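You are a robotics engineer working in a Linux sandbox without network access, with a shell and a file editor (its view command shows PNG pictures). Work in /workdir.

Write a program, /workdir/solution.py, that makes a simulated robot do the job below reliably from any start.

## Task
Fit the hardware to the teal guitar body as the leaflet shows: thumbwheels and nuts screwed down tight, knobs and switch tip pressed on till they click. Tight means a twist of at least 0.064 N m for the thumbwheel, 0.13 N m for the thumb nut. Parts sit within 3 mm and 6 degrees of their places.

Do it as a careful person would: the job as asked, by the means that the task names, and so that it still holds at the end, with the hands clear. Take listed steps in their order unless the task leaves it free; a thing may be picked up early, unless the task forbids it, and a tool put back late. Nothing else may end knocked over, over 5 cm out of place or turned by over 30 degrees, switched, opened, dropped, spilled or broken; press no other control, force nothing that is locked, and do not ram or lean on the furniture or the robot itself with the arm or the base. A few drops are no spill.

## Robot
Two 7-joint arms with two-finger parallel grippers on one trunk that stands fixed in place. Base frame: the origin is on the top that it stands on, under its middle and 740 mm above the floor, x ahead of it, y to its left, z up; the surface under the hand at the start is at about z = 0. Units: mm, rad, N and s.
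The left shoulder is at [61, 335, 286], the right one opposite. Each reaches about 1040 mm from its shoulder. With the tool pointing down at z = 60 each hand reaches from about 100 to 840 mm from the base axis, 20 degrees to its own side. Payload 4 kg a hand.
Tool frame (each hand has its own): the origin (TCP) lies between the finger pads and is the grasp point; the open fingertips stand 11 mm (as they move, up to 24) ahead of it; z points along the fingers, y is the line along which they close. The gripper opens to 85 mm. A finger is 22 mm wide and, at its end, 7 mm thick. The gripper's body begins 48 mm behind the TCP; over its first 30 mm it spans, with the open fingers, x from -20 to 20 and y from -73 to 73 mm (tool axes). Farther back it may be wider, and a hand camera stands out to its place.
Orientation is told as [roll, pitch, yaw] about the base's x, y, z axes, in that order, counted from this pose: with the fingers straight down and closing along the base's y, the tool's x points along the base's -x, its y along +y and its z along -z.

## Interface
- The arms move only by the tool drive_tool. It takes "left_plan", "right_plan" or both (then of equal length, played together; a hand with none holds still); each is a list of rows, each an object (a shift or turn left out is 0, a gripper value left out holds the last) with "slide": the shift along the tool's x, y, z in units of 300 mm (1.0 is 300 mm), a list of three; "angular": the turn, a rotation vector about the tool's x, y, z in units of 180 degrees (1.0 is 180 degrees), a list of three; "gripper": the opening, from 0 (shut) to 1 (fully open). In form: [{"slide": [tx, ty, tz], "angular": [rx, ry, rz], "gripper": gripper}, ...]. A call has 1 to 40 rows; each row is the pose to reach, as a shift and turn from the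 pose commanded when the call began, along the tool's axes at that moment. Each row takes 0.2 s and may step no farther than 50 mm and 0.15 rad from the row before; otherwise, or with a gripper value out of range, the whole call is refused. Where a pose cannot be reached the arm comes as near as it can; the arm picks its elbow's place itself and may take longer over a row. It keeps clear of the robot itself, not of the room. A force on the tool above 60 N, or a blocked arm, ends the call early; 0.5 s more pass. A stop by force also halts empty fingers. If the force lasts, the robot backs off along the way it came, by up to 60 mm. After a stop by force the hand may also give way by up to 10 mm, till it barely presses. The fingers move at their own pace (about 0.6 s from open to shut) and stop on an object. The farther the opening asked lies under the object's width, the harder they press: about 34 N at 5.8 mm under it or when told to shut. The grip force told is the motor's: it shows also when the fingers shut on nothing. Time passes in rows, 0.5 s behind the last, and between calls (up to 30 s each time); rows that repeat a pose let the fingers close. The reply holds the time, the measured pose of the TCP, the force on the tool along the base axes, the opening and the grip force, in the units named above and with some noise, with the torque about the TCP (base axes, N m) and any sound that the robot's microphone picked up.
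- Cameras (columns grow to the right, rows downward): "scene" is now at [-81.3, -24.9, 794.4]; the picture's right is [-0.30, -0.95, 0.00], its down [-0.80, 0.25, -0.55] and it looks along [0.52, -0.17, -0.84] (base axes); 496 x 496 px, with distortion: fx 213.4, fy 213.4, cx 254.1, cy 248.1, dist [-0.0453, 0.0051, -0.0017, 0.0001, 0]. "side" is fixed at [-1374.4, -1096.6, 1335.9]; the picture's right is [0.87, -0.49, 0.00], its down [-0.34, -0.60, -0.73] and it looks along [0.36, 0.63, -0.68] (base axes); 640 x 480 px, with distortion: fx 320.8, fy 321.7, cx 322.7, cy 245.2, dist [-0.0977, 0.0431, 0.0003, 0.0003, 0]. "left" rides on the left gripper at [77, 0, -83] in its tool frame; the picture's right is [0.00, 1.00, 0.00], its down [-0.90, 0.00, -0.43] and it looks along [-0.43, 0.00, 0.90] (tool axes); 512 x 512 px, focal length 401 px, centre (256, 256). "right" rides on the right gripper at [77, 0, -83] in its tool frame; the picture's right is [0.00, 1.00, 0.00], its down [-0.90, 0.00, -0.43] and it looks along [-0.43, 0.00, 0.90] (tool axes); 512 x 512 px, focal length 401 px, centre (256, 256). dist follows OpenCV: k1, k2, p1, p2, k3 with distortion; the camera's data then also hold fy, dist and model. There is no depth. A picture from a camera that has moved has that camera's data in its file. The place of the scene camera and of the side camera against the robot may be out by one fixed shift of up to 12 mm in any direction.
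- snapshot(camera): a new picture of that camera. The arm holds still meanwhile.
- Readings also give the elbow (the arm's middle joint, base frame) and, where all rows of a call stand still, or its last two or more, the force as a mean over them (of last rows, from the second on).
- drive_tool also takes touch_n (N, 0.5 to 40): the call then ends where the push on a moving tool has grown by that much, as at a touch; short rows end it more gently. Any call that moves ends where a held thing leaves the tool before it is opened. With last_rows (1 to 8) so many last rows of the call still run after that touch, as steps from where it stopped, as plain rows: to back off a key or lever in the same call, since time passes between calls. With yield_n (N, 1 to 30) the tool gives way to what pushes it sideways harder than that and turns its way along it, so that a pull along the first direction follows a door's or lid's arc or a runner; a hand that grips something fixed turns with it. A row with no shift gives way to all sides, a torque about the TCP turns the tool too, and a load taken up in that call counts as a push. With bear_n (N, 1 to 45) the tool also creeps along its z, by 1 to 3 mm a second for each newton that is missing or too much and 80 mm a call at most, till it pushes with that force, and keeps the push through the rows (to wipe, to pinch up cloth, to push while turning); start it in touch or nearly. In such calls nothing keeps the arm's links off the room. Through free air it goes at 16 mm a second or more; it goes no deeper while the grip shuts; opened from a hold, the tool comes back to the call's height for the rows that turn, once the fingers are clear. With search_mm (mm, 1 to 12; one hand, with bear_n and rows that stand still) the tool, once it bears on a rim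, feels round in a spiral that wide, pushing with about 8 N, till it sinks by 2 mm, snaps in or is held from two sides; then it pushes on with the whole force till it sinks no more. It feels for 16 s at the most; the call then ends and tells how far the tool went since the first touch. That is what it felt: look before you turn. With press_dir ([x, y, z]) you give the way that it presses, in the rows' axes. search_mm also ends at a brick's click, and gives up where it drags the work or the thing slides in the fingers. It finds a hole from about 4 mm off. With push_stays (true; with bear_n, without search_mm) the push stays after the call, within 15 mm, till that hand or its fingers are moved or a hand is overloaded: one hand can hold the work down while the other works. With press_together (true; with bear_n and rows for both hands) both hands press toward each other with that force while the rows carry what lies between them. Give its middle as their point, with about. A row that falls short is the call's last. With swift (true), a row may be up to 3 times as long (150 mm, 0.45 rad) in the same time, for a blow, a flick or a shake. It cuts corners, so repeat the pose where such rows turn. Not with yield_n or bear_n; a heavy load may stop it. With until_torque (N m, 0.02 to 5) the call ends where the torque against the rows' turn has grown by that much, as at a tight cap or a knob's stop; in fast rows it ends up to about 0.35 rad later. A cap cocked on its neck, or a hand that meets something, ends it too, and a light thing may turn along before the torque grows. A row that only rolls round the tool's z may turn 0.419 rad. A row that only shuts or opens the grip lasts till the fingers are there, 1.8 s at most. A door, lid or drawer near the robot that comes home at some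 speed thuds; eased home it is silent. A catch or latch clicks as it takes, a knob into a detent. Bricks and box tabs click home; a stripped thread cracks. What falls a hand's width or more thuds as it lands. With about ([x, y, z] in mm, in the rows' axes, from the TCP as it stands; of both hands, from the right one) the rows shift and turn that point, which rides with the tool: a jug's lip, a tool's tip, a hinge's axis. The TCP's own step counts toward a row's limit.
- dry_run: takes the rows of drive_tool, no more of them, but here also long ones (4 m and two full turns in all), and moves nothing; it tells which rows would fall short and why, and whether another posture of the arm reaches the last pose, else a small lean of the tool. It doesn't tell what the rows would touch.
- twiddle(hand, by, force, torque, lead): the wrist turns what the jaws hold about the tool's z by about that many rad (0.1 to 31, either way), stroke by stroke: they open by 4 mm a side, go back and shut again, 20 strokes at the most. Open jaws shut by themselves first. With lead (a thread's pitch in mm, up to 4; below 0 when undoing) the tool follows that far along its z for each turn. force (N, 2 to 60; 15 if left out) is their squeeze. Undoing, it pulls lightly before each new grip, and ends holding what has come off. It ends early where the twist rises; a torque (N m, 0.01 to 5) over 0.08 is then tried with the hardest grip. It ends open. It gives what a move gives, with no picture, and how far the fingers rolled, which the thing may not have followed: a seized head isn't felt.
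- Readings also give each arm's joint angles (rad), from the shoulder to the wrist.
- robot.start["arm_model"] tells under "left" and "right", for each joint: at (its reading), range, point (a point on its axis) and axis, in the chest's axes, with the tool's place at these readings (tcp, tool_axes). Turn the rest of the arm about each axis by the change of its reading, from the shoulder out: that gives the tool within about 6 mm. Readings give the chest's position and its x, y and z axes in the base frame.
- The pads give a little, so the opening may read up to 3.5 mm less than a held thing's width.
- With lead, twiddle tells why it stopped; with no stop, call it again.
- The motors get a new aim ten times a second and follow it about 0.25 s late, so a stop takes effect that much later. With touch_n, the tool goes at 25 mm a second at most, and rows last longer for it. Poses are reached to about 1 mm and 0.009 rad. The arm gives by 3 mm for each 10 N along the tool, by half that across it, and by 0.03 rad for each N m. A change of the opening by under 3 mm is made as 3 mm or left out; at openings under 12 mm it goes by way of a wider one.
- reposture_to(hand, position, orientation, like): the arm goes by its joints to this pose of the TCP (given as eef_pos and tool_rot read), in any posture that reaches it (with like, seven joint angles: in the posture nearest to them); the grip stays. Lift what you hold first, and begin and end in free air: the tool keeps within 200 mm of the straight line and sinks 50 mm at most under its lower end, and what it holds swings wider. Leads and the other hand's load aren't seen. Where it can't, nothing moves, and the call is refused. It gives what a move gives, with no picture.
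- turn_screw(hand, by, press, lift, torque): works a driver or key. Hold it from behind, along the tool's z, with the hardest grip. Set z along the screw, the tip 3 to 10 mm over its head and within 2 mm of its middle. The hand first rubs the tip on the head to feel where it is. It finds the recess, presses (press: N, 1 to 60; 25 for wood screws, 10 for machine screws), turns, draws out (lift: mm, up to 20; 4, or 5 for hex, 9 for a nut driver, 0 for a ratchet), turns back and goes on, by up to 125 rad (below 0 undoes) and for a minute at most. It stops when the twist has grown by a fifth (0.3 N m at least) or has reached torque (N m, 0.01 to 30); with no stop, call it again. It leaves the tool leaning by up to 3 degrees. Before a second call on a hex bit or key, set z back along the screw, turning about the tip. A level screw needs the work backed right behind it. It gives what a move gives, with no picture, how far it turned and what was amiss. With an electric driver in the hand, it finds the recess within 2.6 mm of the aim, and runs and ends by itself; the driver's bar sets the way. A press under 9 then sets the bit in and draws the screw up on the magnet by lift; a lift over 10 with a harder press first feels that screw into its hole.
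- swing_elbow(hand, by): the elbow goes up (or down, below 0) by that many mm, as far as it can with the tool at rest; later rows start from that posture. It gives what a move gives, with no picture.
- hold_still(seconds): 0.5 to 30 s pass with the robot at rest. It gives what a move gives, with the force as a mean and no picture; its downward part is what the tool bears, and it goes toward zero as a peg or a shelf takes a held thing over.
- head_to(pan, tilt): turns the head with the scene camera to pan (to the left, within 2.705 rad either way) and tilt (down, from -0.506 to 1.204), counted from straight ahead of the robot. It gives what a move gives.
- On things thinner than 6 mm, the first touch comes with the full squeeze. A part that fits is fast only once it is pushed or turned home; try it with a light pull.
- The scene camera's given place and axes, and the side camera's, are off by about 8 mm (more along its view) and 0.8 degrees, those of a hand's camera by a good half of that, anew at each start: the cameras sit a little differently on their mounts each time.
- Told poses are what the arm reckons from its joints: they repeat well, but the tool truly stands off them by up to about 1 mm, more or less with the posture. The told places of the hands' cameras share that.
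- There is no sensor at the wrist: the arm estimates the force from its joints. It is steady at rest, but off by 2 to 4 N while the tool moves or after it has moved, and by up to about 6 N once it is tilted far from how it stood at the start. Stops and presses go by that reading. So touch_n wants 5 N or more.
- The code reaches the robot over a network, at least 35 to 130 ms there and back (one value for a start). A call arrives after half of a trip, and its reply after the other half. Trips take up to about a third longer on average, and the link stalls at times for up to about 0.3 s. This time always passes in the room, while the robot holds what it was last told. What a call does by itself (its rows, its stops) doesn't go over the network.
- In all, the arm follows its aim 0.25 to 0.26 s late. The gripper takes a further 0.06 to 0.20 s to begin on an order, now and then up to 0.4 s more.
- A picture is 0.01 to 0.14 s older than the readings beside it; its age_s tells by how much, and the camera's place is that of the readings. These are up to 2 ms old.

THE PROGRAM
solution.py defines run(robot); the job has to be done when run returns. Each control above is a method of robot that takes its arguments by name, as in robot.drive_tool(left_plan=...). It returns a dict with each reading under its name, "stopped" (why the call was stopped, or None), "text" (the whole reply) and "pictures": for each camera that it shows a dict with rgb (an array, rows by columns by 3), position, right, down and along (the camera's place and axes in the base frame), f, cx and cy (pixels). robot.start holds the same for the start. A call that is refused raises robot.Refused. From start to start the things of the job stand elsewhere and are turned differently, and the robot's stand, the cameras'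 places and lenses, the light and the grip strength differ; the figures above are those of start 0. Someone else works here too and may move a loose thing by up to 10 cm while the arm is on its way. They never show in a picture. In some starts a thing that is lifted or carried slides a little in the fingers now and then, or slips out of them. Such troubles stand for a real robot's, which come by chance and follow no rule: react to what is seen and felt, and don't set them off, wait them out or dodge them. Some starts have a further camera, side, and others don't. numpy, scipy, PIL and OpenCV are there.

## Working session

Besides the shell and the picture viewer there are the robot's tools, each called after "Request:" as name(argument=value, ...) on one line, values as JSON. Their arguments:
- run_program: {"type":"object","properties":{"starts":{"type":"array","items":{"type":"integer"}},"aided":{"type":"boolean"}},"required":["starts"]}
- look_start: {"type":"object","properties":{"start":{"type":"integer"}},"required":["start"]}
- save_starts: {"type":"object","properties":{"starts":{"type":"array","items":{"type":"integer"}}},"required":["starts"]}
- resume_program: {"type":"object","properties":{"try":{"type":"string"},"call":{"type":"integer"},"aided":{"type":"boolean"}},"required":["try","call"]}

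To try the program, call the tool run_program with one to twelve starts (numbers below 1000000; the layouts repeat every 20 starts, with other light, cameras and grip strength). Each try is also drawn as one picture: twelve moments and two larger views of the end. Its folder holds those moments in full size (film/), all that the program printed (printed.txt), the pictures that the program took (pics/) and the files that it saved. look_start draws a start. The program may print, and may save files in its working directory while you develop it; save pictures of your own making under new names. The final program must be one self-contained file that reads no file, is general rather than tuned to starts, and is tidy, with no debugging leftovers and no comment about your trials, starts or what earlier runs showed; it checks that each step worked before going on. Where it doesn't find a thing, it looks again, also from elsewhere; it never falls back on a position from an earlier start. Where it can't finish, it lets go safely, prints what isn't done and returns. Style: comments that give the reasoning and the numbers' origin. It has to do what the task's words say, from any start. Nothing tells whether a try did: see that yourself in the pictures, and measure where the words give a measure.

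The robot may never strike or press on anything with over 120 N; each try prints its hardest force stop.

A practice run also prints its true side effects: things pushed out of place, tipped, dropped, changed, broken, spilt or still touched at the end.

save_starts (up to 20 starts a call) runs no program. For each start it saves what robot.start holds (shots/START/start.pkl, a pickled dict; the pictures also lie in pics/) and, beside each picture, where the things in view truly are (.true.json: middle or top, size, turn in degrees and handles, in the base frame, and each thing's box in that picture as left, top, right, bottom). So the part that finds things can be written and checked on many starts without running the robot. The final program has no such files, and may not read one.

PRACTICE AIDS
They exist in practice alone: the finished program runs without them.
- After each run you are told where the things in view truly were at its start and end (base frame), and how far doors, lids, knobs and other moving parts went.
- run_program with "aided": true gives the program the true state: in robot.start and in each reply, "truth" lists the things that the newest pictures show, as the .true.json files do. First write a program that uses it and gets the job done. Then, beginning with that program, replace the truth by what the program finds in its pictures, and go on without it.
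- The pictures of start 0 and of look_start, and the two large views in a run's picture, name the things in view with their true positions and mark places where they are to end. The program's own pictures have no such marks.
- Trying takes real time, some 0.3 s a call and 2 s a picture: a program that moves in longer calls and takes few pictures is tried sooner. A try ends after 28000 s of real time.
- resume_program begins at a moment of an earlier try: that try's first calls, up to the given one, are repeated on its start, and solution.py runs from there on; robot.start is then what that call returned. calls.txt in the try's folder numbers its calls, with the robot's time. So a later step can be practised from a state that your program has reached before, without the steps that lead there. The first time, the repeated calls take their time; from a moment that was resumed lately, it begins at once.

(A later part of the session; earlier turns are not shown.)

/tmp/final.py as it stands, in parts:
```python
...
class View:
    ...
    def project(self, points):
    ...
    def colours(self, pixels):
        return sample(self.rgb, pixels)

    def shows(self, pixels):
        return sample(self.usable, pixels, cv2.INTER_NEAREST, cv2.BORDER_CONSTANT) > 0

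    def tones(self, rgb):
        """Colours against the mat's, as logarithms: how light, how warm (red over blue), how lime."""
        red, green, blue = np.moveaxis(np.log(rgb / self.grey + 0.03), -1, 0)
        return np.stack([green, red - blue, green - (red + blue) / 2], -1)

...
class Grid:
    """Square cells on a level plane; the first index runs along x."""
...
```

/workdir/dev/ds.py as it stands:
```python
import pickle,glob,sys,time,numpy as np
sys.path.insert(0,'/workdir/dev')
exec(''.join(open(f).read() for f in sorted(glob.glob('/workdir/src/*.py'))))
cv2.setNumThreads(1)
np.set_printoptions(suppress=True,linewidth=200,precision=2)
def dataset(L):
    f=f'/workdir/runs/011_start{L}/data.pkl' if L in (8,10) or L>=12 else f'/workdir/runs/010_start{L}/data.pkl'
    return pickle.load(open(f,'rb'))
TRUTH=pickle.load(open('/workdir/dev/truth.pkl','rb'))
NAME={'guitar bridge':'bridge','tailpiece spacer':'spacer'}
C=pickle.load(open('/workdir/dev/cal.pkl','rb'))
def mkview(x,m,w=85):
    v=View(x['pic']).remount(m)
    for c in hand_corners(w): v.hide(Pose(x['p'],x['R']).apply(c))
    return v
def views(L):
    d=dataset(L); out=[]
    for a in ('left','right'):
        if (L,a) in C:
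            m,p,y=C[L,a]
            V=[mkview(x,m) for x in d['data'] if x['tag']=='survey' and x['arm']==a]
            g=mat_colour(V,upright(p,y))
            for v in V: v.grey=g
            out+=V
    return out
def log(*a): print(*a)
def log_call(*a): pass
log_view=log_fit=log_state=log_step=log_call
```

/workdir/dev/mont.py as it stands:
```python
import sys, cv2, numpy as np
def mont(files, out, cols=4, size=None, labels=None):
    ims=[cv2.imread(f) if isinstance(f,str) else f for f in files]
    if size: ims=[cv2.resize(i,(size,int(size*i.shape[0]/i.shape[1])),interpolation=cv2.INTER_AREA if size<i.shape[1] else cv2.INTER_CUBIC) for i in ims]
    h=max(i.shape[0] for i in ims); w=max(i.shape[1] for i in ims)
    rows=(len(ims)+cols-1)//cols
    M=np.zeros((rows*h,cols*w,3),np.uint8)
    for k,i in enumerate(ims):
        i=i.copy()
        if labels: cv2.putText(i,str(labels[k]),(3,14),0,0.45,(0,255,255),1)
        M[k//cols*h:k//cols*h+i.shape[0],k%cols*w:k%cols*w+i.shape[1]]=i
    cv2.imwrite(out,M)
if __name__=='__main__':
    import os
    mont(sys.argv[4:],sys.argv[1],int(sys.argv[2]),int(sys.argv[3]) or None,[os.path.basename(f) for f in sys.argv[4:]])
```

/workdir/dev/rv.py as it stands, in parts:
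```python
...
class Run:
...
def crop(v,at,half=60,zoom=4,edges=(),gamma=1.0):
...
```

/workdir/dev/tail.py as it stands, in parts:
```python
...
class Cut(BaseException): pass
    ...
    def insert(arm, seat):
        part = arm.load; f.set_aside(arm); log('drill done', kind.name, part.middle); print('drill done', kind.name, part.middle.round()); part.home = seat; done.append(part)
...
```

View /workdir/dev/v/m.png

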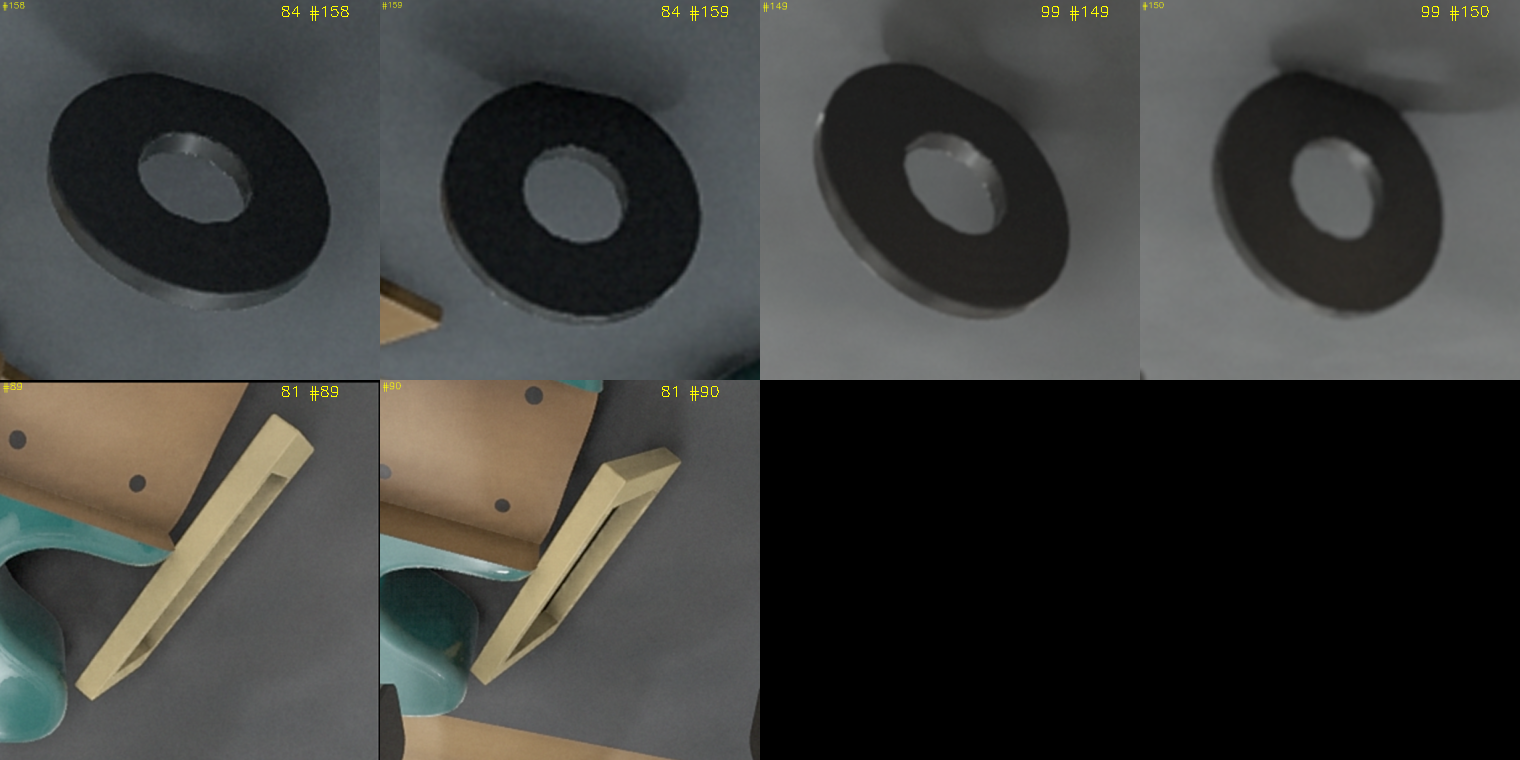

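```bash
cd /workdir; cp -r src dev/src_023; cat dev/rv.py dev/t_map.py dev/t_r.py; cat src/e_edges.py
```

```text
"""Views of a run: R=load('012_start9'); R[n] is a View."""
from ds import *
import json,os
from mont import mont
def stream(f):
    out=[]
    if not os.path.exists(f): return out
    with open(f,'rb') as h:
        while True:
            try: out.append(pickle.load(h))
            except EOFError: return out
class Run:
    def __init__(s,name):
        s.d=glob.glob('/workdir/runs/'+name+'*')[0] if not os.path.isdir('/workdir/runs/'+name) else '/workdir/runs/'+name
        s.meta={m['n']:m for m in stream(s.d+'/views.pkl')}
        s.fits=stream(s.d+'/fits.pkl')
        s.state=pickle.load(open(s.d+'/state.pkl','rb')) if os.path.exists(s.d+'/state.pkl') else None
        s.files=[(f,json.load(open(f[:-3]+'json'))) for f in sorted(glob.glob(s.d+'/pics/*.png'),key=lambda f:int(os.path.basename(f).split('_')[0])) if ('left' in f or 'right' in f) and not os.path.basename(f).startswith('000_')]
    def file(s,n):
        m=s.meta[n]
        if n<=len(s.files) and np.linalg.norm(np.array(s.files[n-1][1]['position'])-m['told'][0])<0.3: return s.files[n-1][0]
        c=[(np.linalg.norm(np.array(j['position'])-m['told'][0])+0.001*abs(k+1-n),f) for k,(f,j) in enumerate(s.files)]
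        d,f=min(c); assert d<1,('no picture',n); return f
    def __getitem__(s,n):
        m=s.meta[n]; p,R=m['told']
        v=View(dict(rgb=cv2.imread(s.file(n))[...,::-1],position=p,right=R[:,0],down=R[:,1],along=R[:,2],f=m['focal'][0],fy=m['focal'][1],cx=m['centre'][0],cy=m['centre'][1]))
        k=int(m['arm']=='right')
        v.remount(m['mount'] if np.any(m['mount']) or not s.state else s.state['mounts'][k]); v.grey=m['grey'] if m['grey'] is not None or not s.state else s.state['greys'][k]
        v.tool=Pose(*m['tool']); v.n=n; v.meta=m
        for c in hand_corners(m['w']): v.hide(v.tool.apply(c))
        return v
KINDS={k.name:k for k in LEAFLET_ORDER}
def crop(v,at,half=60,zoom=4,edges=(),gamma=1.0):
    c=v.project(np.array(at,float)); x0,y0=int(c[0])-half,int(c[1])-half
    im=(255*(v.rgb[...,::-1]/255)**gamma).astype(np.uint8)
    M=np.array([[zoom,0,-x0*zoom+(zoom-1)/2],[0,zoom,-y0*zoom+(zoom-1)/2]],float)
    im=cv2.warpAffine(im,M,(2*half*zoom,)*2,flags=cv2.INTER_CUBIC)
    for e,col in zip(edges,[(0,0,255),(0,255,0),(255,0,255)]):
        for p in v.project(e.points[e.seen_from(v.camera.p)]):
            q=M@[p[0],p[1],1]; cv2.circle(im,(int(round(q[0])),int(round(q[1]))),1,col,-1)
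    cv2.putText(im,'#%d'%v.n,(3,14),0,0.5,(0,255,255),1)
    return im

class Fake:
    """Enough of a robot for planning."""
    class Refused(Exception): pass
    start={f'{n}_{k}':v for n in('left','right') for k,v in (('eef_pos',[0,0,0]),('tool_rot',[0,0,0]),('gripper_width',85))}
    start['pictures']={n:dict(rgb=np.zeros((512,512,3)),position=[0,0,0],right=[1,0,0],down=[0,1,0],along=[0,0,1],f=401,cx=256,cy=256) for n in ('left','right')}
def set_pose(arm,pose,w=None):
    r=arm.reply=dict(arm.reply); n=arm.name
    r[n+'_eef_pos']=pose.p; r[n+'_tool_rot']=Rotation.from_matrix(pose.R@np.diag([-1.,1,-1])).as_euler('xyz')
    r[n+'_joint angles']=arm.joints_for(pose); r[n+'_elbow']=arm.elbow_for(pose)[1]; arm.aim=pose
    if w is not None: r[n+'_gripper_width']=w
def offline(b):
    for a in b.arms:
        a.can_follow=lambda rows:True; a.raise_elbow=lambda:None; a.settle=lambda:None
        def drive(rows,opening=None,a=a,**o): set_pose(a,rows[-1],opening); a.last=rows
        a.drive=drive
    return b
def from_survey(R):
    b=Fitter(Fake); s=R.state; b.body=Pose(*s['body']); b.parts=[Part(KINDS[k],Pose(p,Rm)) for k,p,Rm in s['parts']]
    b.overviews=[R[n] for n in R.meta if R.meta[n]['grey'] is None]
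    for a,m,g in zip(b.arms,s['mounts'],s['greys']): a.mount=m; a.grey=g; set_pose(a,a.parking()); a.parked=True
    b.first_views=list(b.overviews); b.origins=[p.prism() for p in b.parts]; b.map_room(); b.adopt([],1); b.room=None; b.map_room(); return offline(b)

def from_step(R,n):
    """The state at the last step that began at or before picture n."""
    s=[s for s in stream(R.d+'/steps.pkl') if s['n']<=n][-1]; b=from_survey(R); P=lambda x:x and Pose(*x)
    def part(d):
        p=Part(KINDS[d['kind']],P(d['pose'])); p.ends_known=d['ends_known']; p.fast=d['fast']; p.tries=d.get('tries',0); p.seat=P(d['seat']); p.home=None if d['home'] is None else p.kind.seats[d['home']]; return p
    extra=len(s['overviews'])>len(b.overviews)
    b.body=P(s['body']); b.parts=[part(d) for d in s['parts']]; b.phantoms=[part(d) for d in s['phantoms']]; b.failures=[(b.arms[x[0]],P(x[1])) for x in s['failures'] if isinstance(x[0],int)]
    if extra: b.overviews=[R[k] for k in s['overviews']]; b.map_room()
    for a,d in zip(b.arms,s['arms']):
        a.reply=d['reply']; a.aim=P(d['aim']); a.parked=d['parked']; a.load=None if d['load'] is None else b.parts[d['load']]; a.held=P(d['held']); a.holding=d['holding']; a.across=a.holding+1
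    b.kind=KINDS[s['kind']]; b.seat=b.kind.seats[s['seat']]
    return b
import sys; sys.path.insert(0,'/workdir/dev')
from t_case import *
def draw(b,p,extra=(),label=''):
    S=1.6; H=120; im=np.full((int(2*H*S),)*2+(3,),255,np.uint8); c=p.middle[:2]
    px=lambda xy:np.round(np.stack([(H-(xy[...,1]-c[1]))*S,(H-(xy[...,0]-c[0]))*S],-1)).astype(np.int32)
    cv2.fillPoly(im,[px(b.room.mat)],(215,215,215))
    g=b.room.grid.xy[b.room.heights>0]
    for q,h in zip(px(g),b.room.heights[b.room.heights>0]): cv2.circle(im,tuple(q.tolist()),3,(255,200,int(min(h,255))),-1)
    cv2.line(im,*[tuple(px(np.array([b.room.wall,y])).tolist()) for y in (-900,900)],(0,0,0),2)
    for t in b.things(p)+ROBOT_FEET: cv2.polylines(im,[px(t.polygon)],True,(30,90,160),1)
    cs=p.pose.apply(p.kind.corners); cv2.polylines(im,[px(hull(cs))],True,(0,0,255),2)
    if p.kind is GUARD:
        for q in cs[:6]: cv2.putText(im,'%.0f'%q[2],tuple(px(q[:2]).tolist()),0,.4,(0,0,0),1)
    for poly,col in extra: cv2.polylines(im,[px(poly)],True,col,1)
    for k,l in enumerate(label.split('\n')): cv2.putText(im,l,(3,14+15*k),0,.45,(0,0,0),1)
    im[-1]=0; im[:,-1]=0
    return im
def tips(pose,w):
    return [pose.apply([(x,s*y,tip_reach(w)) for x,y in ((-11,w/2),(11,w/2),(11,w/2+8),(-11,w/2+8))])[:,:2] for s in (-1,1)]
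def one(a):
    b=state(a); p=first(p for p in b.parts if p.kind is b.kind and p.seat is None and b.displaced(p)); b.ground(p); ex=[]; label=a+' '+p.kind.name
    t=time.process_time(); m=b.next_move(p,b.seat)
    if m:
        ex+=[(q,(255,0,0)) for q in tips(m.pick,m.width)]; label+='\nmove %s %.1f slope %.2f lean %.2f -> z%.0f R%.1f'%(m.arm.name,m.cost,m.pick.R[2,1],m.pick.R[2,0],m.target.p[2],m.target.R[2,2])
    label+=' %.0fs'%(time.process_time()-t); t=time.process_time(); s=b.best_shove(p)
    if s:
        ex+=[(q,(0,150,0)) for q in tips(s.pick,0)+tips(s.target,0)]+[(hull(p.pose.apply(p.kind.corners)+s.target.p-s.pick.p-8*unit(s.target.p-s.pick.p)),(200,0,200))]; label+='\nshove %s %.1f lean %.2f %.0fs'%(s.arm.name,s.cost,s.pick.R[2,0],time.process_time()-t)
    return draw(b,p,ex,label)
def save(ims):
    w=min(4,len(ims)); ims+=[ims[0]*0]*(-len(ims)%w)
    cv2.imwrite('/workdir/dev/v/m.png',np.vstack([np.hstack(ims[k:k+w]) for k in range(0,len(ims),w)]))
if __name__=='__main__':
    from multiprocessing import Pool
    save(Pool(2,maxtasksperchild=1).map(one,sys.argv[1:],1))
import sys; sys.path.insert(0,'/workdir/dev')
from sim import *
R=Run('022_start61'); b=from_step(R,121); setup()
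for a in b.arms: a.load=None
b.parts=[p for p in b.parts if not (p.kind is RING and p.middle[0]>500)]
views=[R[n] for n in range(123,133)]
it=iter(views); b.overview=lambda arm,spot:[v for v in [next(it,None)] if v]
t=time.process_time(); b.seek(RING,np.array([450.,-400,50])); print('\n'.join(OUT)); print(time.process_time()-t)
p=b.parts[-1]; t=time.process_time(); m=b.next_move(p,b.seat); print(p.middle,p.leans,m and (m.arm.name,m.cost,m.width,m.target.p),time.process_time()-t)


# ---------------------------------------------------------------- fitting shapes to edges

class Edges:
    """Points on a thing's edges, each with the edge's direction and the normals of its two faces.

    A smooth edge, as between the facets of a cylinder, shows only where it is the silhouette."""

    def __init__(self, points, tangents, faces, smooth):
        self.points, self.tangents, self.faces, self.smooth = points, tangents, faces, smooth

    def __add__(self, other):
        return Edges(*map(np.concatenate, zip(vars(self).values(), vars(other).values())))

    def __getitem__(self, chosen):
        return Edges(*(values[chosen] for values in vars(self).values()))

    def moved(self, pose):
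        return Edges(pose.apply(self.points), self.tangents @ pose.R.T, self.faces @ pose.R.T, self.smooth)

    def seen_from(self, eye):
        facing = (unit(eye - self.points)[:, None] * self.faces).sum(-1)
        return np.where(self.smooth, facing.prod(1) < 0, facing.max(1) > 0.2)


def join(edges):
    return functools.reduce(Edges.__add__, edges)


def edge(start, end, faces, smooth=False):
    count = math.ceil(np.linalg.norm(end - start) / 3)
    points = start + np.outer((np.arange(count) + 0.5) / count, end - start)
    return Edges(points, np.tile(unit(end - start), (count, 1)), np.tile(faces, (count, 1, 1)), np.full(count, smooth))


def lifted(polygon, z):
    return np.column_stack([polygon, np.full(len(polygon), float(z))])


def rim(polygon, z, face=UP, walled=False):
    """The edge round a counter-clockwise polygon on a level face; walled if the face ends there."""
    corners = lifted(polygon, z)
    return join(edge(a, b, [face, np.cross(unit(b - a), UP) if walled else face])
                for a, b in zip(corners, np.roll(corners, -1, 0)))


def solid(polygon, low, high, rounding=0.0):
    """The edges of an upright prism. A rounded top edge shows halfway round its bend, 0.3 radii in and down."""
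    corners = lifted(polygon, low)
    walls = np.cross(unit(np.roll(corners, -1, 0) - corners), UP)
    uprights = [edge(corner, corner + (high - low - rounding) * UP, faces, len(polygon) > 8)
                for corner, faces in zip(corners, zip(walls, np.roll(walls, 1, 0)))]
    top = polygon * (1 - 0.6 * rounding / np.ptp(polygon, axis=0))
    return join([rim(top, high - 0.3 * rounding, UP, True), rim(polygon, low, -UP, True), *uprights])


def contrast(steps):
    return np.linalg.norm(steps, axis=-1)


def trace(view, edges, reach, strength=contrast):
    """Look across each edge, up to reach pixels, for the strongest step in colour.

    Returns which points are in view, the pixels found, the direction searched and the strengths."""
    pixels = view.project(edges.points)
    along = unit(view.project(edges.points + 0.1 * edges.tangents) - pixels)
    across = along[:, ::-1] * [-1, 1]
    shown = view.shows(pixels) & edges.seen_from(view.camera.p)
    pixels, along, across = pixels[shown], along[shown], across[shown]
    offsets = np.arange(-reach - 1, reach + 1.1, 0.25)
    lines = pixels[:, None] + offsets[:, None] * across[:, None]
    profile = view.colours(np.array([lines + k * along[:, None] for k in (-1, 0, 1)])).mean(0)
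    steps, offsets = strength(profile[:, 8:] - profile[:, :-8]), offsets[4:-4]
    # Of two edges the nearer is preferred, and a slope at the window's end is no edge.
    peaks = (steps[:, 1:-1] >= steps[:, :-2]) & (steps[:, 1:-1] > steps[:, 2:])
    merit = peaks * steps[:, 1:-1] / (1 + 2 * (offsets[1:-1] / reach) ** 2)
    row, k = np.arange(len(steps)), merit.argmax(1) + 1
    before, best, after = steps[row, k - 1], steps[row, k], steps[row, k + 1]
    fine = np.clip(0.125 * (before - after) / np.minimum(before - 2 * best + after, -1e-6), -0.2, 0.2)
    return shown, pixels + (offsets[k] + fine)[:, None] * across, across, np.maximum(best, 0) * peaks.any(1)


def fit_edges(scene, spread, reaches, strength=contrast):
    """Find the values x for which scene(x), a list of (view, edges), lies on the pictures' edges.

    spread is how far each value may be expected from 0. Returns x and, for each view, the number
    of points in view and how many of them lie on an edge."""
    spread = np.maximum(spread, 1e-6)
    x = np.zeros(len(spread))
    for reach in reaches:
        traced = [trace(view, edges, reach, strength) for view, edges in scene(x)]

        def misses(values):
            return np.concatenate([((view.project(edges.points[shown]) - pixels) * across).sum(1)
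                                   for (view, edges), (shown, pixels, across, _) in zip(scene(values), traced)])

        miss = misses(x)
        slopes = np.stack([misses(x + step) - miss for step in np.diag(spread) * 1e-3], 1) * 1e3
        clear = clearness(np.concatenate([t[3] for t in traced]))
        # Cauchy weights; the fit is linear enough to keep one set of slopes while they settle.
        step = np.zeros(len(x))
        for scale in (reach, reach / 2, reach / 4, reach / 4, reach / 4):
            weighted = slopes.T * clear / (scale ** 2 + (miss + slopes @ step) ** 2)
            step = -np.linalg.solve(weighted @ slopes + np.eye(len(x)), weighted @ miss + x / spread)
        x = x + step * spread
    on_edge = clear * np.exp(-(miss + slopes @ step) ** 2 / 2)
    counts = [len(t[3]) for t in traced]
    return x, np.array(counts), np.array([part.sum() for part in np.split(on_edge, np.cumsum(counts)[:-1])])


def clearness(strength):
    """0 to 1. The pictures' grain makes steps of up to about 8 of 255 levels."""
    return strength ** 4 / (strength ** 4 + 12.0 ** 4)


def nudged(pose, x, axes=np.eye(3)):
    """The pose shifted by x[:3] and turned about its origin by x[3:6], both along these axes."""
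    return Pose(pose.p + axes @ x[:3], turn(axes @ x[3:6]) @ pose.R)


def alignment(view, points, tangents):
    """How well the picture's edges run along these tangents, summed over the last axis; each counts up to 1."""
    pixels = view.project(points)
    shown = view.shows(pixels)
    if not shown.any():
        return shown.sum(-1)
    dx, dy = np.moveaxis(unit(view.project(points + 0.1 * tangents) - pixels), -1, 0)
    cosine, sine = np.moveaxis(sample(view.directions(), pixels), -1, 0)
    return ((cosine * (dx * dx - dy * dy) + sine * 2 * dx * dy) * shown).sum(-1)


def agreement(view, edges, shifts, most=1000):
    """For each shift, the alignment of the edges that face the camera, estimated from at most so many points."""
    edges = edges[edges.seen_from(view.camera.p)]
    every = 1 + len(edges.points) // most
    return every * alignment(view, edges.points[::every] + shifts[:, None], edges.tangents[::every])


def roam(views, edges, pose, spread):
    """A random search over all six freedoms that narrows down on its best tries. Returns the best pose."""
    random, edges = np.random.default_rng(0), edges[::1 + len(edges.points) // 70]
    tries = random.normal(0, spread, (3000, 6))
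    for _ in range(9):
        axes = np.swapaxes(Rotation.from_rotvec(tries[:, 3:]).as_matrix() @ pose.R, 1, 2)
        points = edges.points @ axes + pose.p + tries[:, None, :3]
        best = tries[np.argsort(-sum(alignment(view, points, edges.tangents @ axes) for view in views))[:40]]
        # New tries scatter round the best ones half as widely as these do round their mean.
        scatter = random.multivariate_normal(np.zeros(6), np.cov(best.T) / 4, 600)
        tries = np.vstack([best, random.choice(best, 600) + scatter])
    return nudged(pose, best[0])


def locate(views, edges, pose, spread, axes=np.eye(3), x=(0,), y=(0,), z=(0,), roll=(0,), pitch=(0,), yaw=(0,)):
    """Fit a rigid shape to the pictures, starting from the best of all these nudges to its pose.

    Returns the pose and, for each view, a match from 0 to 1: the share of the edges that lie where
    the pose puts them and run its way. What is out of view counts against it beyond half of the shape."""
    shifts, turns = np.array(list(itertools.product(x, y, z)), float), list(itertools.product(roll, pitch, yaw))
    start = pose
    if len(shifts) * len(turns) > 1:
        turned = [edges.moved(nudged(pose, np.r_[0.0, 0, 0, angles], axes)) for angles in turns]
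        scores = np.array([sum(agreement(view, shape, shifts @ axes.T, 150) for view in views) for shape in turned])
        i, j = np.unravel_index(scores.argmax(), scores.shape)
        start = nudged(pose, np.r_[shifts[j], turns[i]], axes)

    def scene(values):
        moved = edges.moved(nudged(start, values, axes))
        return [(view, moved) for view in views]

    values, shown, found = fit_edges(scene, spread, (4, 3, 2, 2))
    along = np.array([max(0, agreement(view, shape, np.zeros((1, 3)))[0]) for view, shape in scene(values)])
    facing = np.array([shape.seen_from(view.camera.p).sum() for view, shape in scene(values)])
    return nudged(start, values, axes), np.sqrt(found * along) / np.maximum(shown, facing / 2 + 1)


def span(reach, step=1.0):
    """Even steps through 0 that reach about so far to each side."""
    count = round(reach / step)
    return np.arange(-count, count + 1) * step
```

```bash
cd /workdir; cat src/b_view.py src/d_room.py
```

```text
# ---------------------------------------------------------------- pictures

CAMERA_TILT = math.atan2(0.43, 0.90)    # with this lean a hand camera looks straight down
HAND_CAMERA = Pose((77, 0, -83), turn_y(-CAMERA_TILT) @ turn_z(math.pi / 2))    # from the data sheet


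class View:
    """One picture with its camera."""

    def __init__(self, picture):
        self.picture = np.array(picture['rgb'], np.uint8)
        u, _, vt = np.linalg.svd(np.array([picture['right'], picture['down'], picture['along']]).T)
        self.camera = self.told = Pose(picture['position'], u @ vt)
        self.focal = np.array([picture['f'], picture.get('fy', picture['f'])])
        self.centre = np.array([picture['cx'], picture['cy']])
        self.dist = picture.get('dist')
        self.usable = np.pad(np.ones(np.subtract(self.picture.shape[:2], 6), np.uint8), 3)
        self.grey = None        # the colour that the mat has in this camera's pictures
        self.tool = None        # the pose of the tool that carried the camera

    @property
    def rgb(self):
        return self.picture.astype(np.float32)

    def remount(self, mount):
        """mount is the shift and the turn by which the camera stands off its told place."""
        self.camera = self.told @ Pose(mount[:3], turn(mount[3:]))
        return self

    def hide(self, corners, margin=0):
        """Leave out what a convex thing with these corners covers, and a margin of so many pixels."""
        silhouette = cv2.convexHull(self.project(corners).astype(np.int32))
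        cv2.fillConvexPoly(self.usable, silhouette, 0)
        cv2.polylines(self.usable, [silhouette], True, 0, 1 + 2 * margin)

    def project(self, points):
        c = self.camera.local(points)
        xy = c[..., :2] / np.maximum(c[..., 2:], 1e-3)
        if self.dist is not None:
            k1, k2, p1, p2, k3 = self.dist
            x, y = np.moveaxis(np.clip(xy, -2, 2), -1, 0)
            r = x * x + y * y
            s = 1 + r * (k1 + r * (k2 + r * k3))
            xy = np.stack([x * s + 2 * p1 * x * y + p2 * (r + 2 * x * x),
                           y * s + 2 * p2 * x * y + p1 * (r + 2 * y * y)], -1)
        return np.clip(self.centre + self.focal * xy, -1e4, 1e4)

    def colours(self, pixels):
        return sample(self.rgb, pixels)

    def shows(self, pixels):
        return sample(self.usable, pixels, cv2.INTER_NEAREST, cv2.BORDER_CONSTANT) > 0

    def tones(self, rgb):
        """Colours against the mat's, as logarithms: how light, how warm (red over blue), how lime."""
        red, green, blue = np.moveaxis(np.log(rgb / self.grey + 0.03), -1, 0)
        return np.stack([green, red - blue, green - (red + blue) / 2], -1)

    def footprint(self):
        """The piece of the table that it shows, up to 520 mm from the camera."""
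        rays = np.array([(x, y, 1) for x in (-0.64, 0.64) for y in (-0.64, 0.6)]) @ self.camera.R.T
        corners = self.camera.p + rays * np.minimum(self.camera.p[2] / np.maximum(-rays[:, 2:], 1e-3), 520)
        return Grid(corners.min(0)[:2], corners.max(0)[:2], 1)

    @functools.lru_cache(maxsize=8)
    def directions(self):
        return directions(self.rgb, 1.3, 1.2)


def directions(picture, blur, grain):
    """The direction of the edge at each pixel, as cosine and sine of its doubled angle.

    Doubling makes dark-to-light and light-to-dark alike. The length is about 1 for any slope steeper
    than grain (levels a pixel), so that black on grey counts like white on grey."""
    picture = cv2.GaussianBlur(picture, (0, 0), blur)
    dx, dy = cv2.Sobel(picture, -1, 1, 0, scale=1 / 8), cv2.Sobel(picture, -1, 0, 1, scale=1 / 8)
    xx, yy, xy = (cv2.transform(a * b, np.ones((1, 3))) for a, b in ((dx, dx), (dy, dy), (dx, dy)))
    return np.dstack([yy - xx, -2 * xy]) / (xx + yy + grain ** 2)[..., None]


def sample(image, pixels, how=cv2.INTER_LINEAR, border=cv2.BORDER_REPLICATE):
    """The image's values at pixels (..., 2). remap takes only 32767 a side, hence the folding."""
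    flat = np.asarray(pixels, np.float32).reshape(-1, 2)
    folded = np.resize(flat, (len(flat) // 256 + 1, 256, 2))
    values = cv2.remap(image, folded, None, how, borderMode=border)
    return values.reshape((-1,) + image.shape[2:])[:len(flat)].reshape(pixels.shape[:-1] + image.shape[2:])


class Grid:
    """Square cells on a level plane; the first index runs along x."""

    def __init__(self, low, high, cell):
        self.low, self.cell = np.array(low, float), cell
        self.xy = np.stack(np.meshgrid(np.arange(low[0], high[0], cell),
                                       np.arange(low[1], high[1], cell), indexing='ij'), -1)
        self.shape = self.xy.shape[:2]

    def at(self, z):
        return np.dstack([self.xy, np.full(self.shape, float(z))])

    def pixels(self, points):
        return ((np.asarray(points)[..., :2] - self.low) / self.cell)[..., ::-1]

    def lookup(self, values, points):
        return sample(values, self.pixels(points), cv2.INTER_NEAREST)

    def fill(self, *polygons):
        mask = np.zeros(self.shape, np.uint8)
        for polygon in polygons:
            cv2.fillPoly(mask, [np.round(self.pixels(polygon) * 16).astype(np.int32)], 1, shift=4)
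        return mask


# ---------------------------------------------------------------- obstacles

AMPLE = 12.0    # a gap beyond which more room is no gain


class Rod:
    def __init__(self, start, end, radius):
        self.start, self.span, self.radius = np.array(start, float), np.subtract(end, start), radius

    def gaps(self, centres, radii):
        offset = centres - self.start
        share = np.clip(offset @ self.span / (self.span @ self.span), 0, 1)
        return np.linalg.norm(offset - share[..., None] * self.span, axis=-1) - self.radius - radii


class Prism:
    """A polygon, widened by a margin, that stands on the table and reaches up to top."""

    def __init__(self, polygon, top, margin=0.0):
        self.polygon, self.top, self.margin = np.asarray(polygon, float)[:, :2], top, margin
        self.middle = self.polygon.mean(0)
        self.radius = np.linalg.norm(self.polygon - self.middle, axis=1).max()

    def gaps(self, centres, radii):
        above = np.maximum(centres[..., 2] - self.top, 0)
        level = np.sqrt((centres[..., 0] - self.middle[0]) ** 2 + (centres[..., 1] - self.middle[1]) ** 2) - self.radius
        # Only near balls are worth the exact distance.
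        near = np.maximum(level, above) < radii + 30
        if near.any():
            offset = centres[near][:, None, :2] - self.polygon
            edges = np.roll(self.polygon, -1, 0) - self.polygon
            share = np.clip((offset * edges).sum(-1) / (edges * edges).sum(-1), 0, 1)
            crossed = (offset[..., 1] < 0) != (offset[..., 1] < edges[:, 1])
            crossed &= (offset[..., 0] * edges[:, 1] < offset[..., 1] * edges[:, 0]) == (edges[:, 1] > 0)
            outside = crossed.sum(1) % 2 == 0
            level[near] = np.linalg.norm(offset - share[..., None] * edges, axis=-1).min(1) * outside
        gaps = np.sqrt(np.maximum(level - self.margin, 0) ** 2 + above ** 2) - radii
        # Heights are known well, so whatever passes over the top is as good as clear.
        return np.where(above > radii, np.maximum(gaps, AMPLE), gaps)


def hull(points):
    return cv2.convexHull(np.asarray(points, np.float32)[:, :2].copy())[:, 0].astype(float)


def circle(diameter, x=0.0, y=0.0, corners=24):
    """The polygon whose sides touch the circle."""
    angles, radius = np.arange(corners) * 2 * math.pi / corners, diameter / 2 / math.cos(math.pi / corners)
    return np.stack([x + radius * np.cos(angles), y + radius * np.sin(angles)], 1)


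def box(length, width, x=0.0, y=0.0):
    return np.array([(-1, -1), (1, -1), (1, 1), (-1, 1)]) * [length / 2, width / 2] + [x, y]


# The robot's fixed parts, measured in its own pictures: the mast's foot, bracket, pole and head,
# and each arm's column with the socket box behind it.
ROBOT_FEET = [Prism(circle(104), 50), Prism(box(150, 66, -18), 118)]
ROBOT_FEET += [Prism(polygon, top) for x, y, _ in SHOULDERS.values()
               for polygon, top in ((circle(96, x, y), 335), (box(50, 70, x - 40, y), 130))]
COLUMNS = [Rod(shoulder * [1, 1, 0], shoulder, 48) for shoulder in SHOULDERS.values()]
MAST = [Rod((0, 0, 100), (-170, 0, 700), 25), Rod((-170, 0, 700), (-90, 0, 800), 80)]
```

```bash
cd /workdir; cat > dev/t_rim.py <<'EOF'
import sys; sys.path.insert(0,'/workdir/dev')
from rv import *
ims=[]
for name,ns,at in (('023_start84',range(107,182),(420,-384,17)),('023_start99',range(127,149),(327,-326,17))):
    R=Run(name); at=np.array(at,float)
    for n in ns:
        v=R[n]
        if v.shows(v.project(at[None]))[0] and v.tool.p[2]>200:
            g=Grid(at[:2]-25,at[:2]+25,1); t=v.tones(v.colours(v.project(g.at(17))))[...,0]
            print(name,n,'dist',np.linalg.norm(v.camera.p-at).round(),'ang',np.degrees(np.arctan2(np.linalg.norm((v.camera.p-at)[:2]),v.camera.p[2]-17)).round(),'light',np.quantile(t,[.01,.03,.1,.3,.5]).round(2),'area<-.5',(t<-.5).sum(),'<-.7',(t<-.7).sum())
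            ims.append(crop(v,at,36,3,[],.8))
w=7; ims+=[ims[0]*0]*(-len(ims)%w)
cv2.imwrite('/workdir/dev/v/m.png',np.vstack([np.hstack(ims[k:k+w]) for k in range(0,len(ims),w)]))
EOF
python dev/t_rim.py
```

```text
023_start84 107 dist 404.0 ang 3.0 light [-0.33 -0.25 -0.13  0.05  0.11] area<-.5 2 <-.7 0
023_start84 108 dist 409.0 ang 9.0 light [-0.61 -0.53 -0.22  0.01  0.08] area<-.5 95 <-.7 10
023_start84 109 dist 423.0 ang 17.0 light [-0.7  -0.61 -0.2   0.1   0.18] area<-.5 147 <-.7 27
023_start84 110 dist 422.0 ang 17.0 light [-0.69 -0.61 -0.25  0.02  0.09] area<-.5 151 <-.7 22
023_start84 111 dist 414.0 ang 12.0 light [-0.67 -0.54 -0.2   0.06  0.13] area<-.5 101 <-.7 14
023_start84 112 dist 425.0 ang 19.0 light [-0.75 -0.66 -0.32 -0.05  0.03] area<-.5 145 <-.7 56
023_start84 115 dist 398.0 ang 17.0 light [-1.01 -0.87 -0.49 -0.01  0.06] area<-.5 248 <-.7 187
023_start84 116 dist 434.0 ang 21.0 light [-0.86 -0.79 -0.54  0.04  0.12] area<-.5 268 <-.7 172
023_start84 118 dist 437.0 ang 22.0 light [-1.21 -1.11 -0.72 -0.06  0.05] area<-.5 303 <-.7 254
023_start84 152 dist 399.0 ang 17.0 light [-0.92 -0.82 -0.46  0.01  0.09] area<-.5 239 <-.7 159
023_start84 153 dist 433.0 ang 21.0 light [-1.01 -0.85 -0.53  0.04  0.12] area<-.5 259 <-.7 211
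023_start84 155 dist 436.0 ang 22.0 light [-1.08 -1.01 -0.59 -0.    0.1 ] area<-.5 272 <-.7 215
023_start84 160 dist 403.0 ang 1.0 light [-0.46 -0.31 -0.2  -0.02  0.04] area<-.5 17 <-.7 1
023_start84 161 dist 408.0 ang 9.0 light [-0.5  -0.39 -0.11  0.11  0.18] area<-.5 26 <-.7 3
023_start84 162 dist 418.0 ang 15.0 light [-0.74 -0.61 -0.28  0.01  0.1 ] area<-.5 140 <-.7 38
023_start84 163 dist 427.0 ang 19.0 light [-0.71 -0.61 -0.23  0.03  0.1 ] area<-.5 137 <-.7 31
023_start84 164 dist 437.0 ang 32.0 light [-1.09 -1.02 -0.79 -0.03  0.09] area<-.5 312 <-.7 273
023_start84 165 dist 426.0 ang 19.0 light [-0.86 -0.76 -0.35 -0.04  0.04] area<-.5 175 <-.7 104
023_start84 168 dist 398.0 ang 17.0 light [-0.92 -0.8  -0.4   0.04  0.12] area<-.5 213 <-.7 157
023_start84 169 dist 433.0 ang 21.0 light [-1.   -0.86 -0.61 -0.02  0.06] area<-.5 282 <-.7 210
023_start84 171 dist 437.0 ang 22.0 light [-1.14 -1.06 -0.63 -0.04  0.07] area<-.5 285 <-.7 235
023_start99 127 dist 473.0 ang 38.0 light [-1.35 -1.21 -0.99 -0.25 -0.13] area<-.5 471 <-.7 393
023_start99 128 dist 441.0 ang 26.0 light [-1.25 -1.16 -0.92 -0.25 -0.15] area<-.5 401 <-.7 345
023_start99 129 dist 443.0 ang 26.0 light [-1.16 -1.06 -0.74 -0.28 -0.16] area<-.5 334 <-.7 263
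023_start99 130 dist 480.0 ang 34.0 light [-1.4  -1.33 -1.18 -0.28 -0.12] area<-.5 590 <-.7 469
023_start99 131 dist 424.0 ang 32.0 light [-0.96 -0.89 -0.63 -0.13 -0.01] area<-.5 294 <-.7 226
023_start99 132 dist 429.0 ang 30.0 light [-0.81 -0.72 -0.43 -0.11  0.02] area<-.5 198 <-.7 86
023_start99 133 dist 430.0 ang 36.0 light [-1.39 -1.25 -1.13 -0.2  -0.08] area<-.5 550 <-.7 445
023_start99 134 dist 447.0 ang 33.0 light [-1.22 -1.17 -0.95 -0.18 -0.08] area<-.5 426 <-.7 363
023_start99 135 dist 466.0 ang 32.0 light [-1.01 -0.91 -0.58 -0.24 -0.11] area<-.5 288 <-.7 197
023_start99 137 dist 414.0 ang 30.0 light [-0.96 -0.86 -0.57 -0.14 -0.01] area<-.5 272 <-.7 186
023_start99 138 dist 580.0 ang 53.0 light [-1.8  -1.67 -1.38 -0.55 -0.18] area<-.5 792 <-.7 679
023_start99 143 dist 1165.0 ang 73.0 light [-1.64 -1.56 -1.38 -1.13 -0.38] area<-.5 1172 <-.7 1047
```

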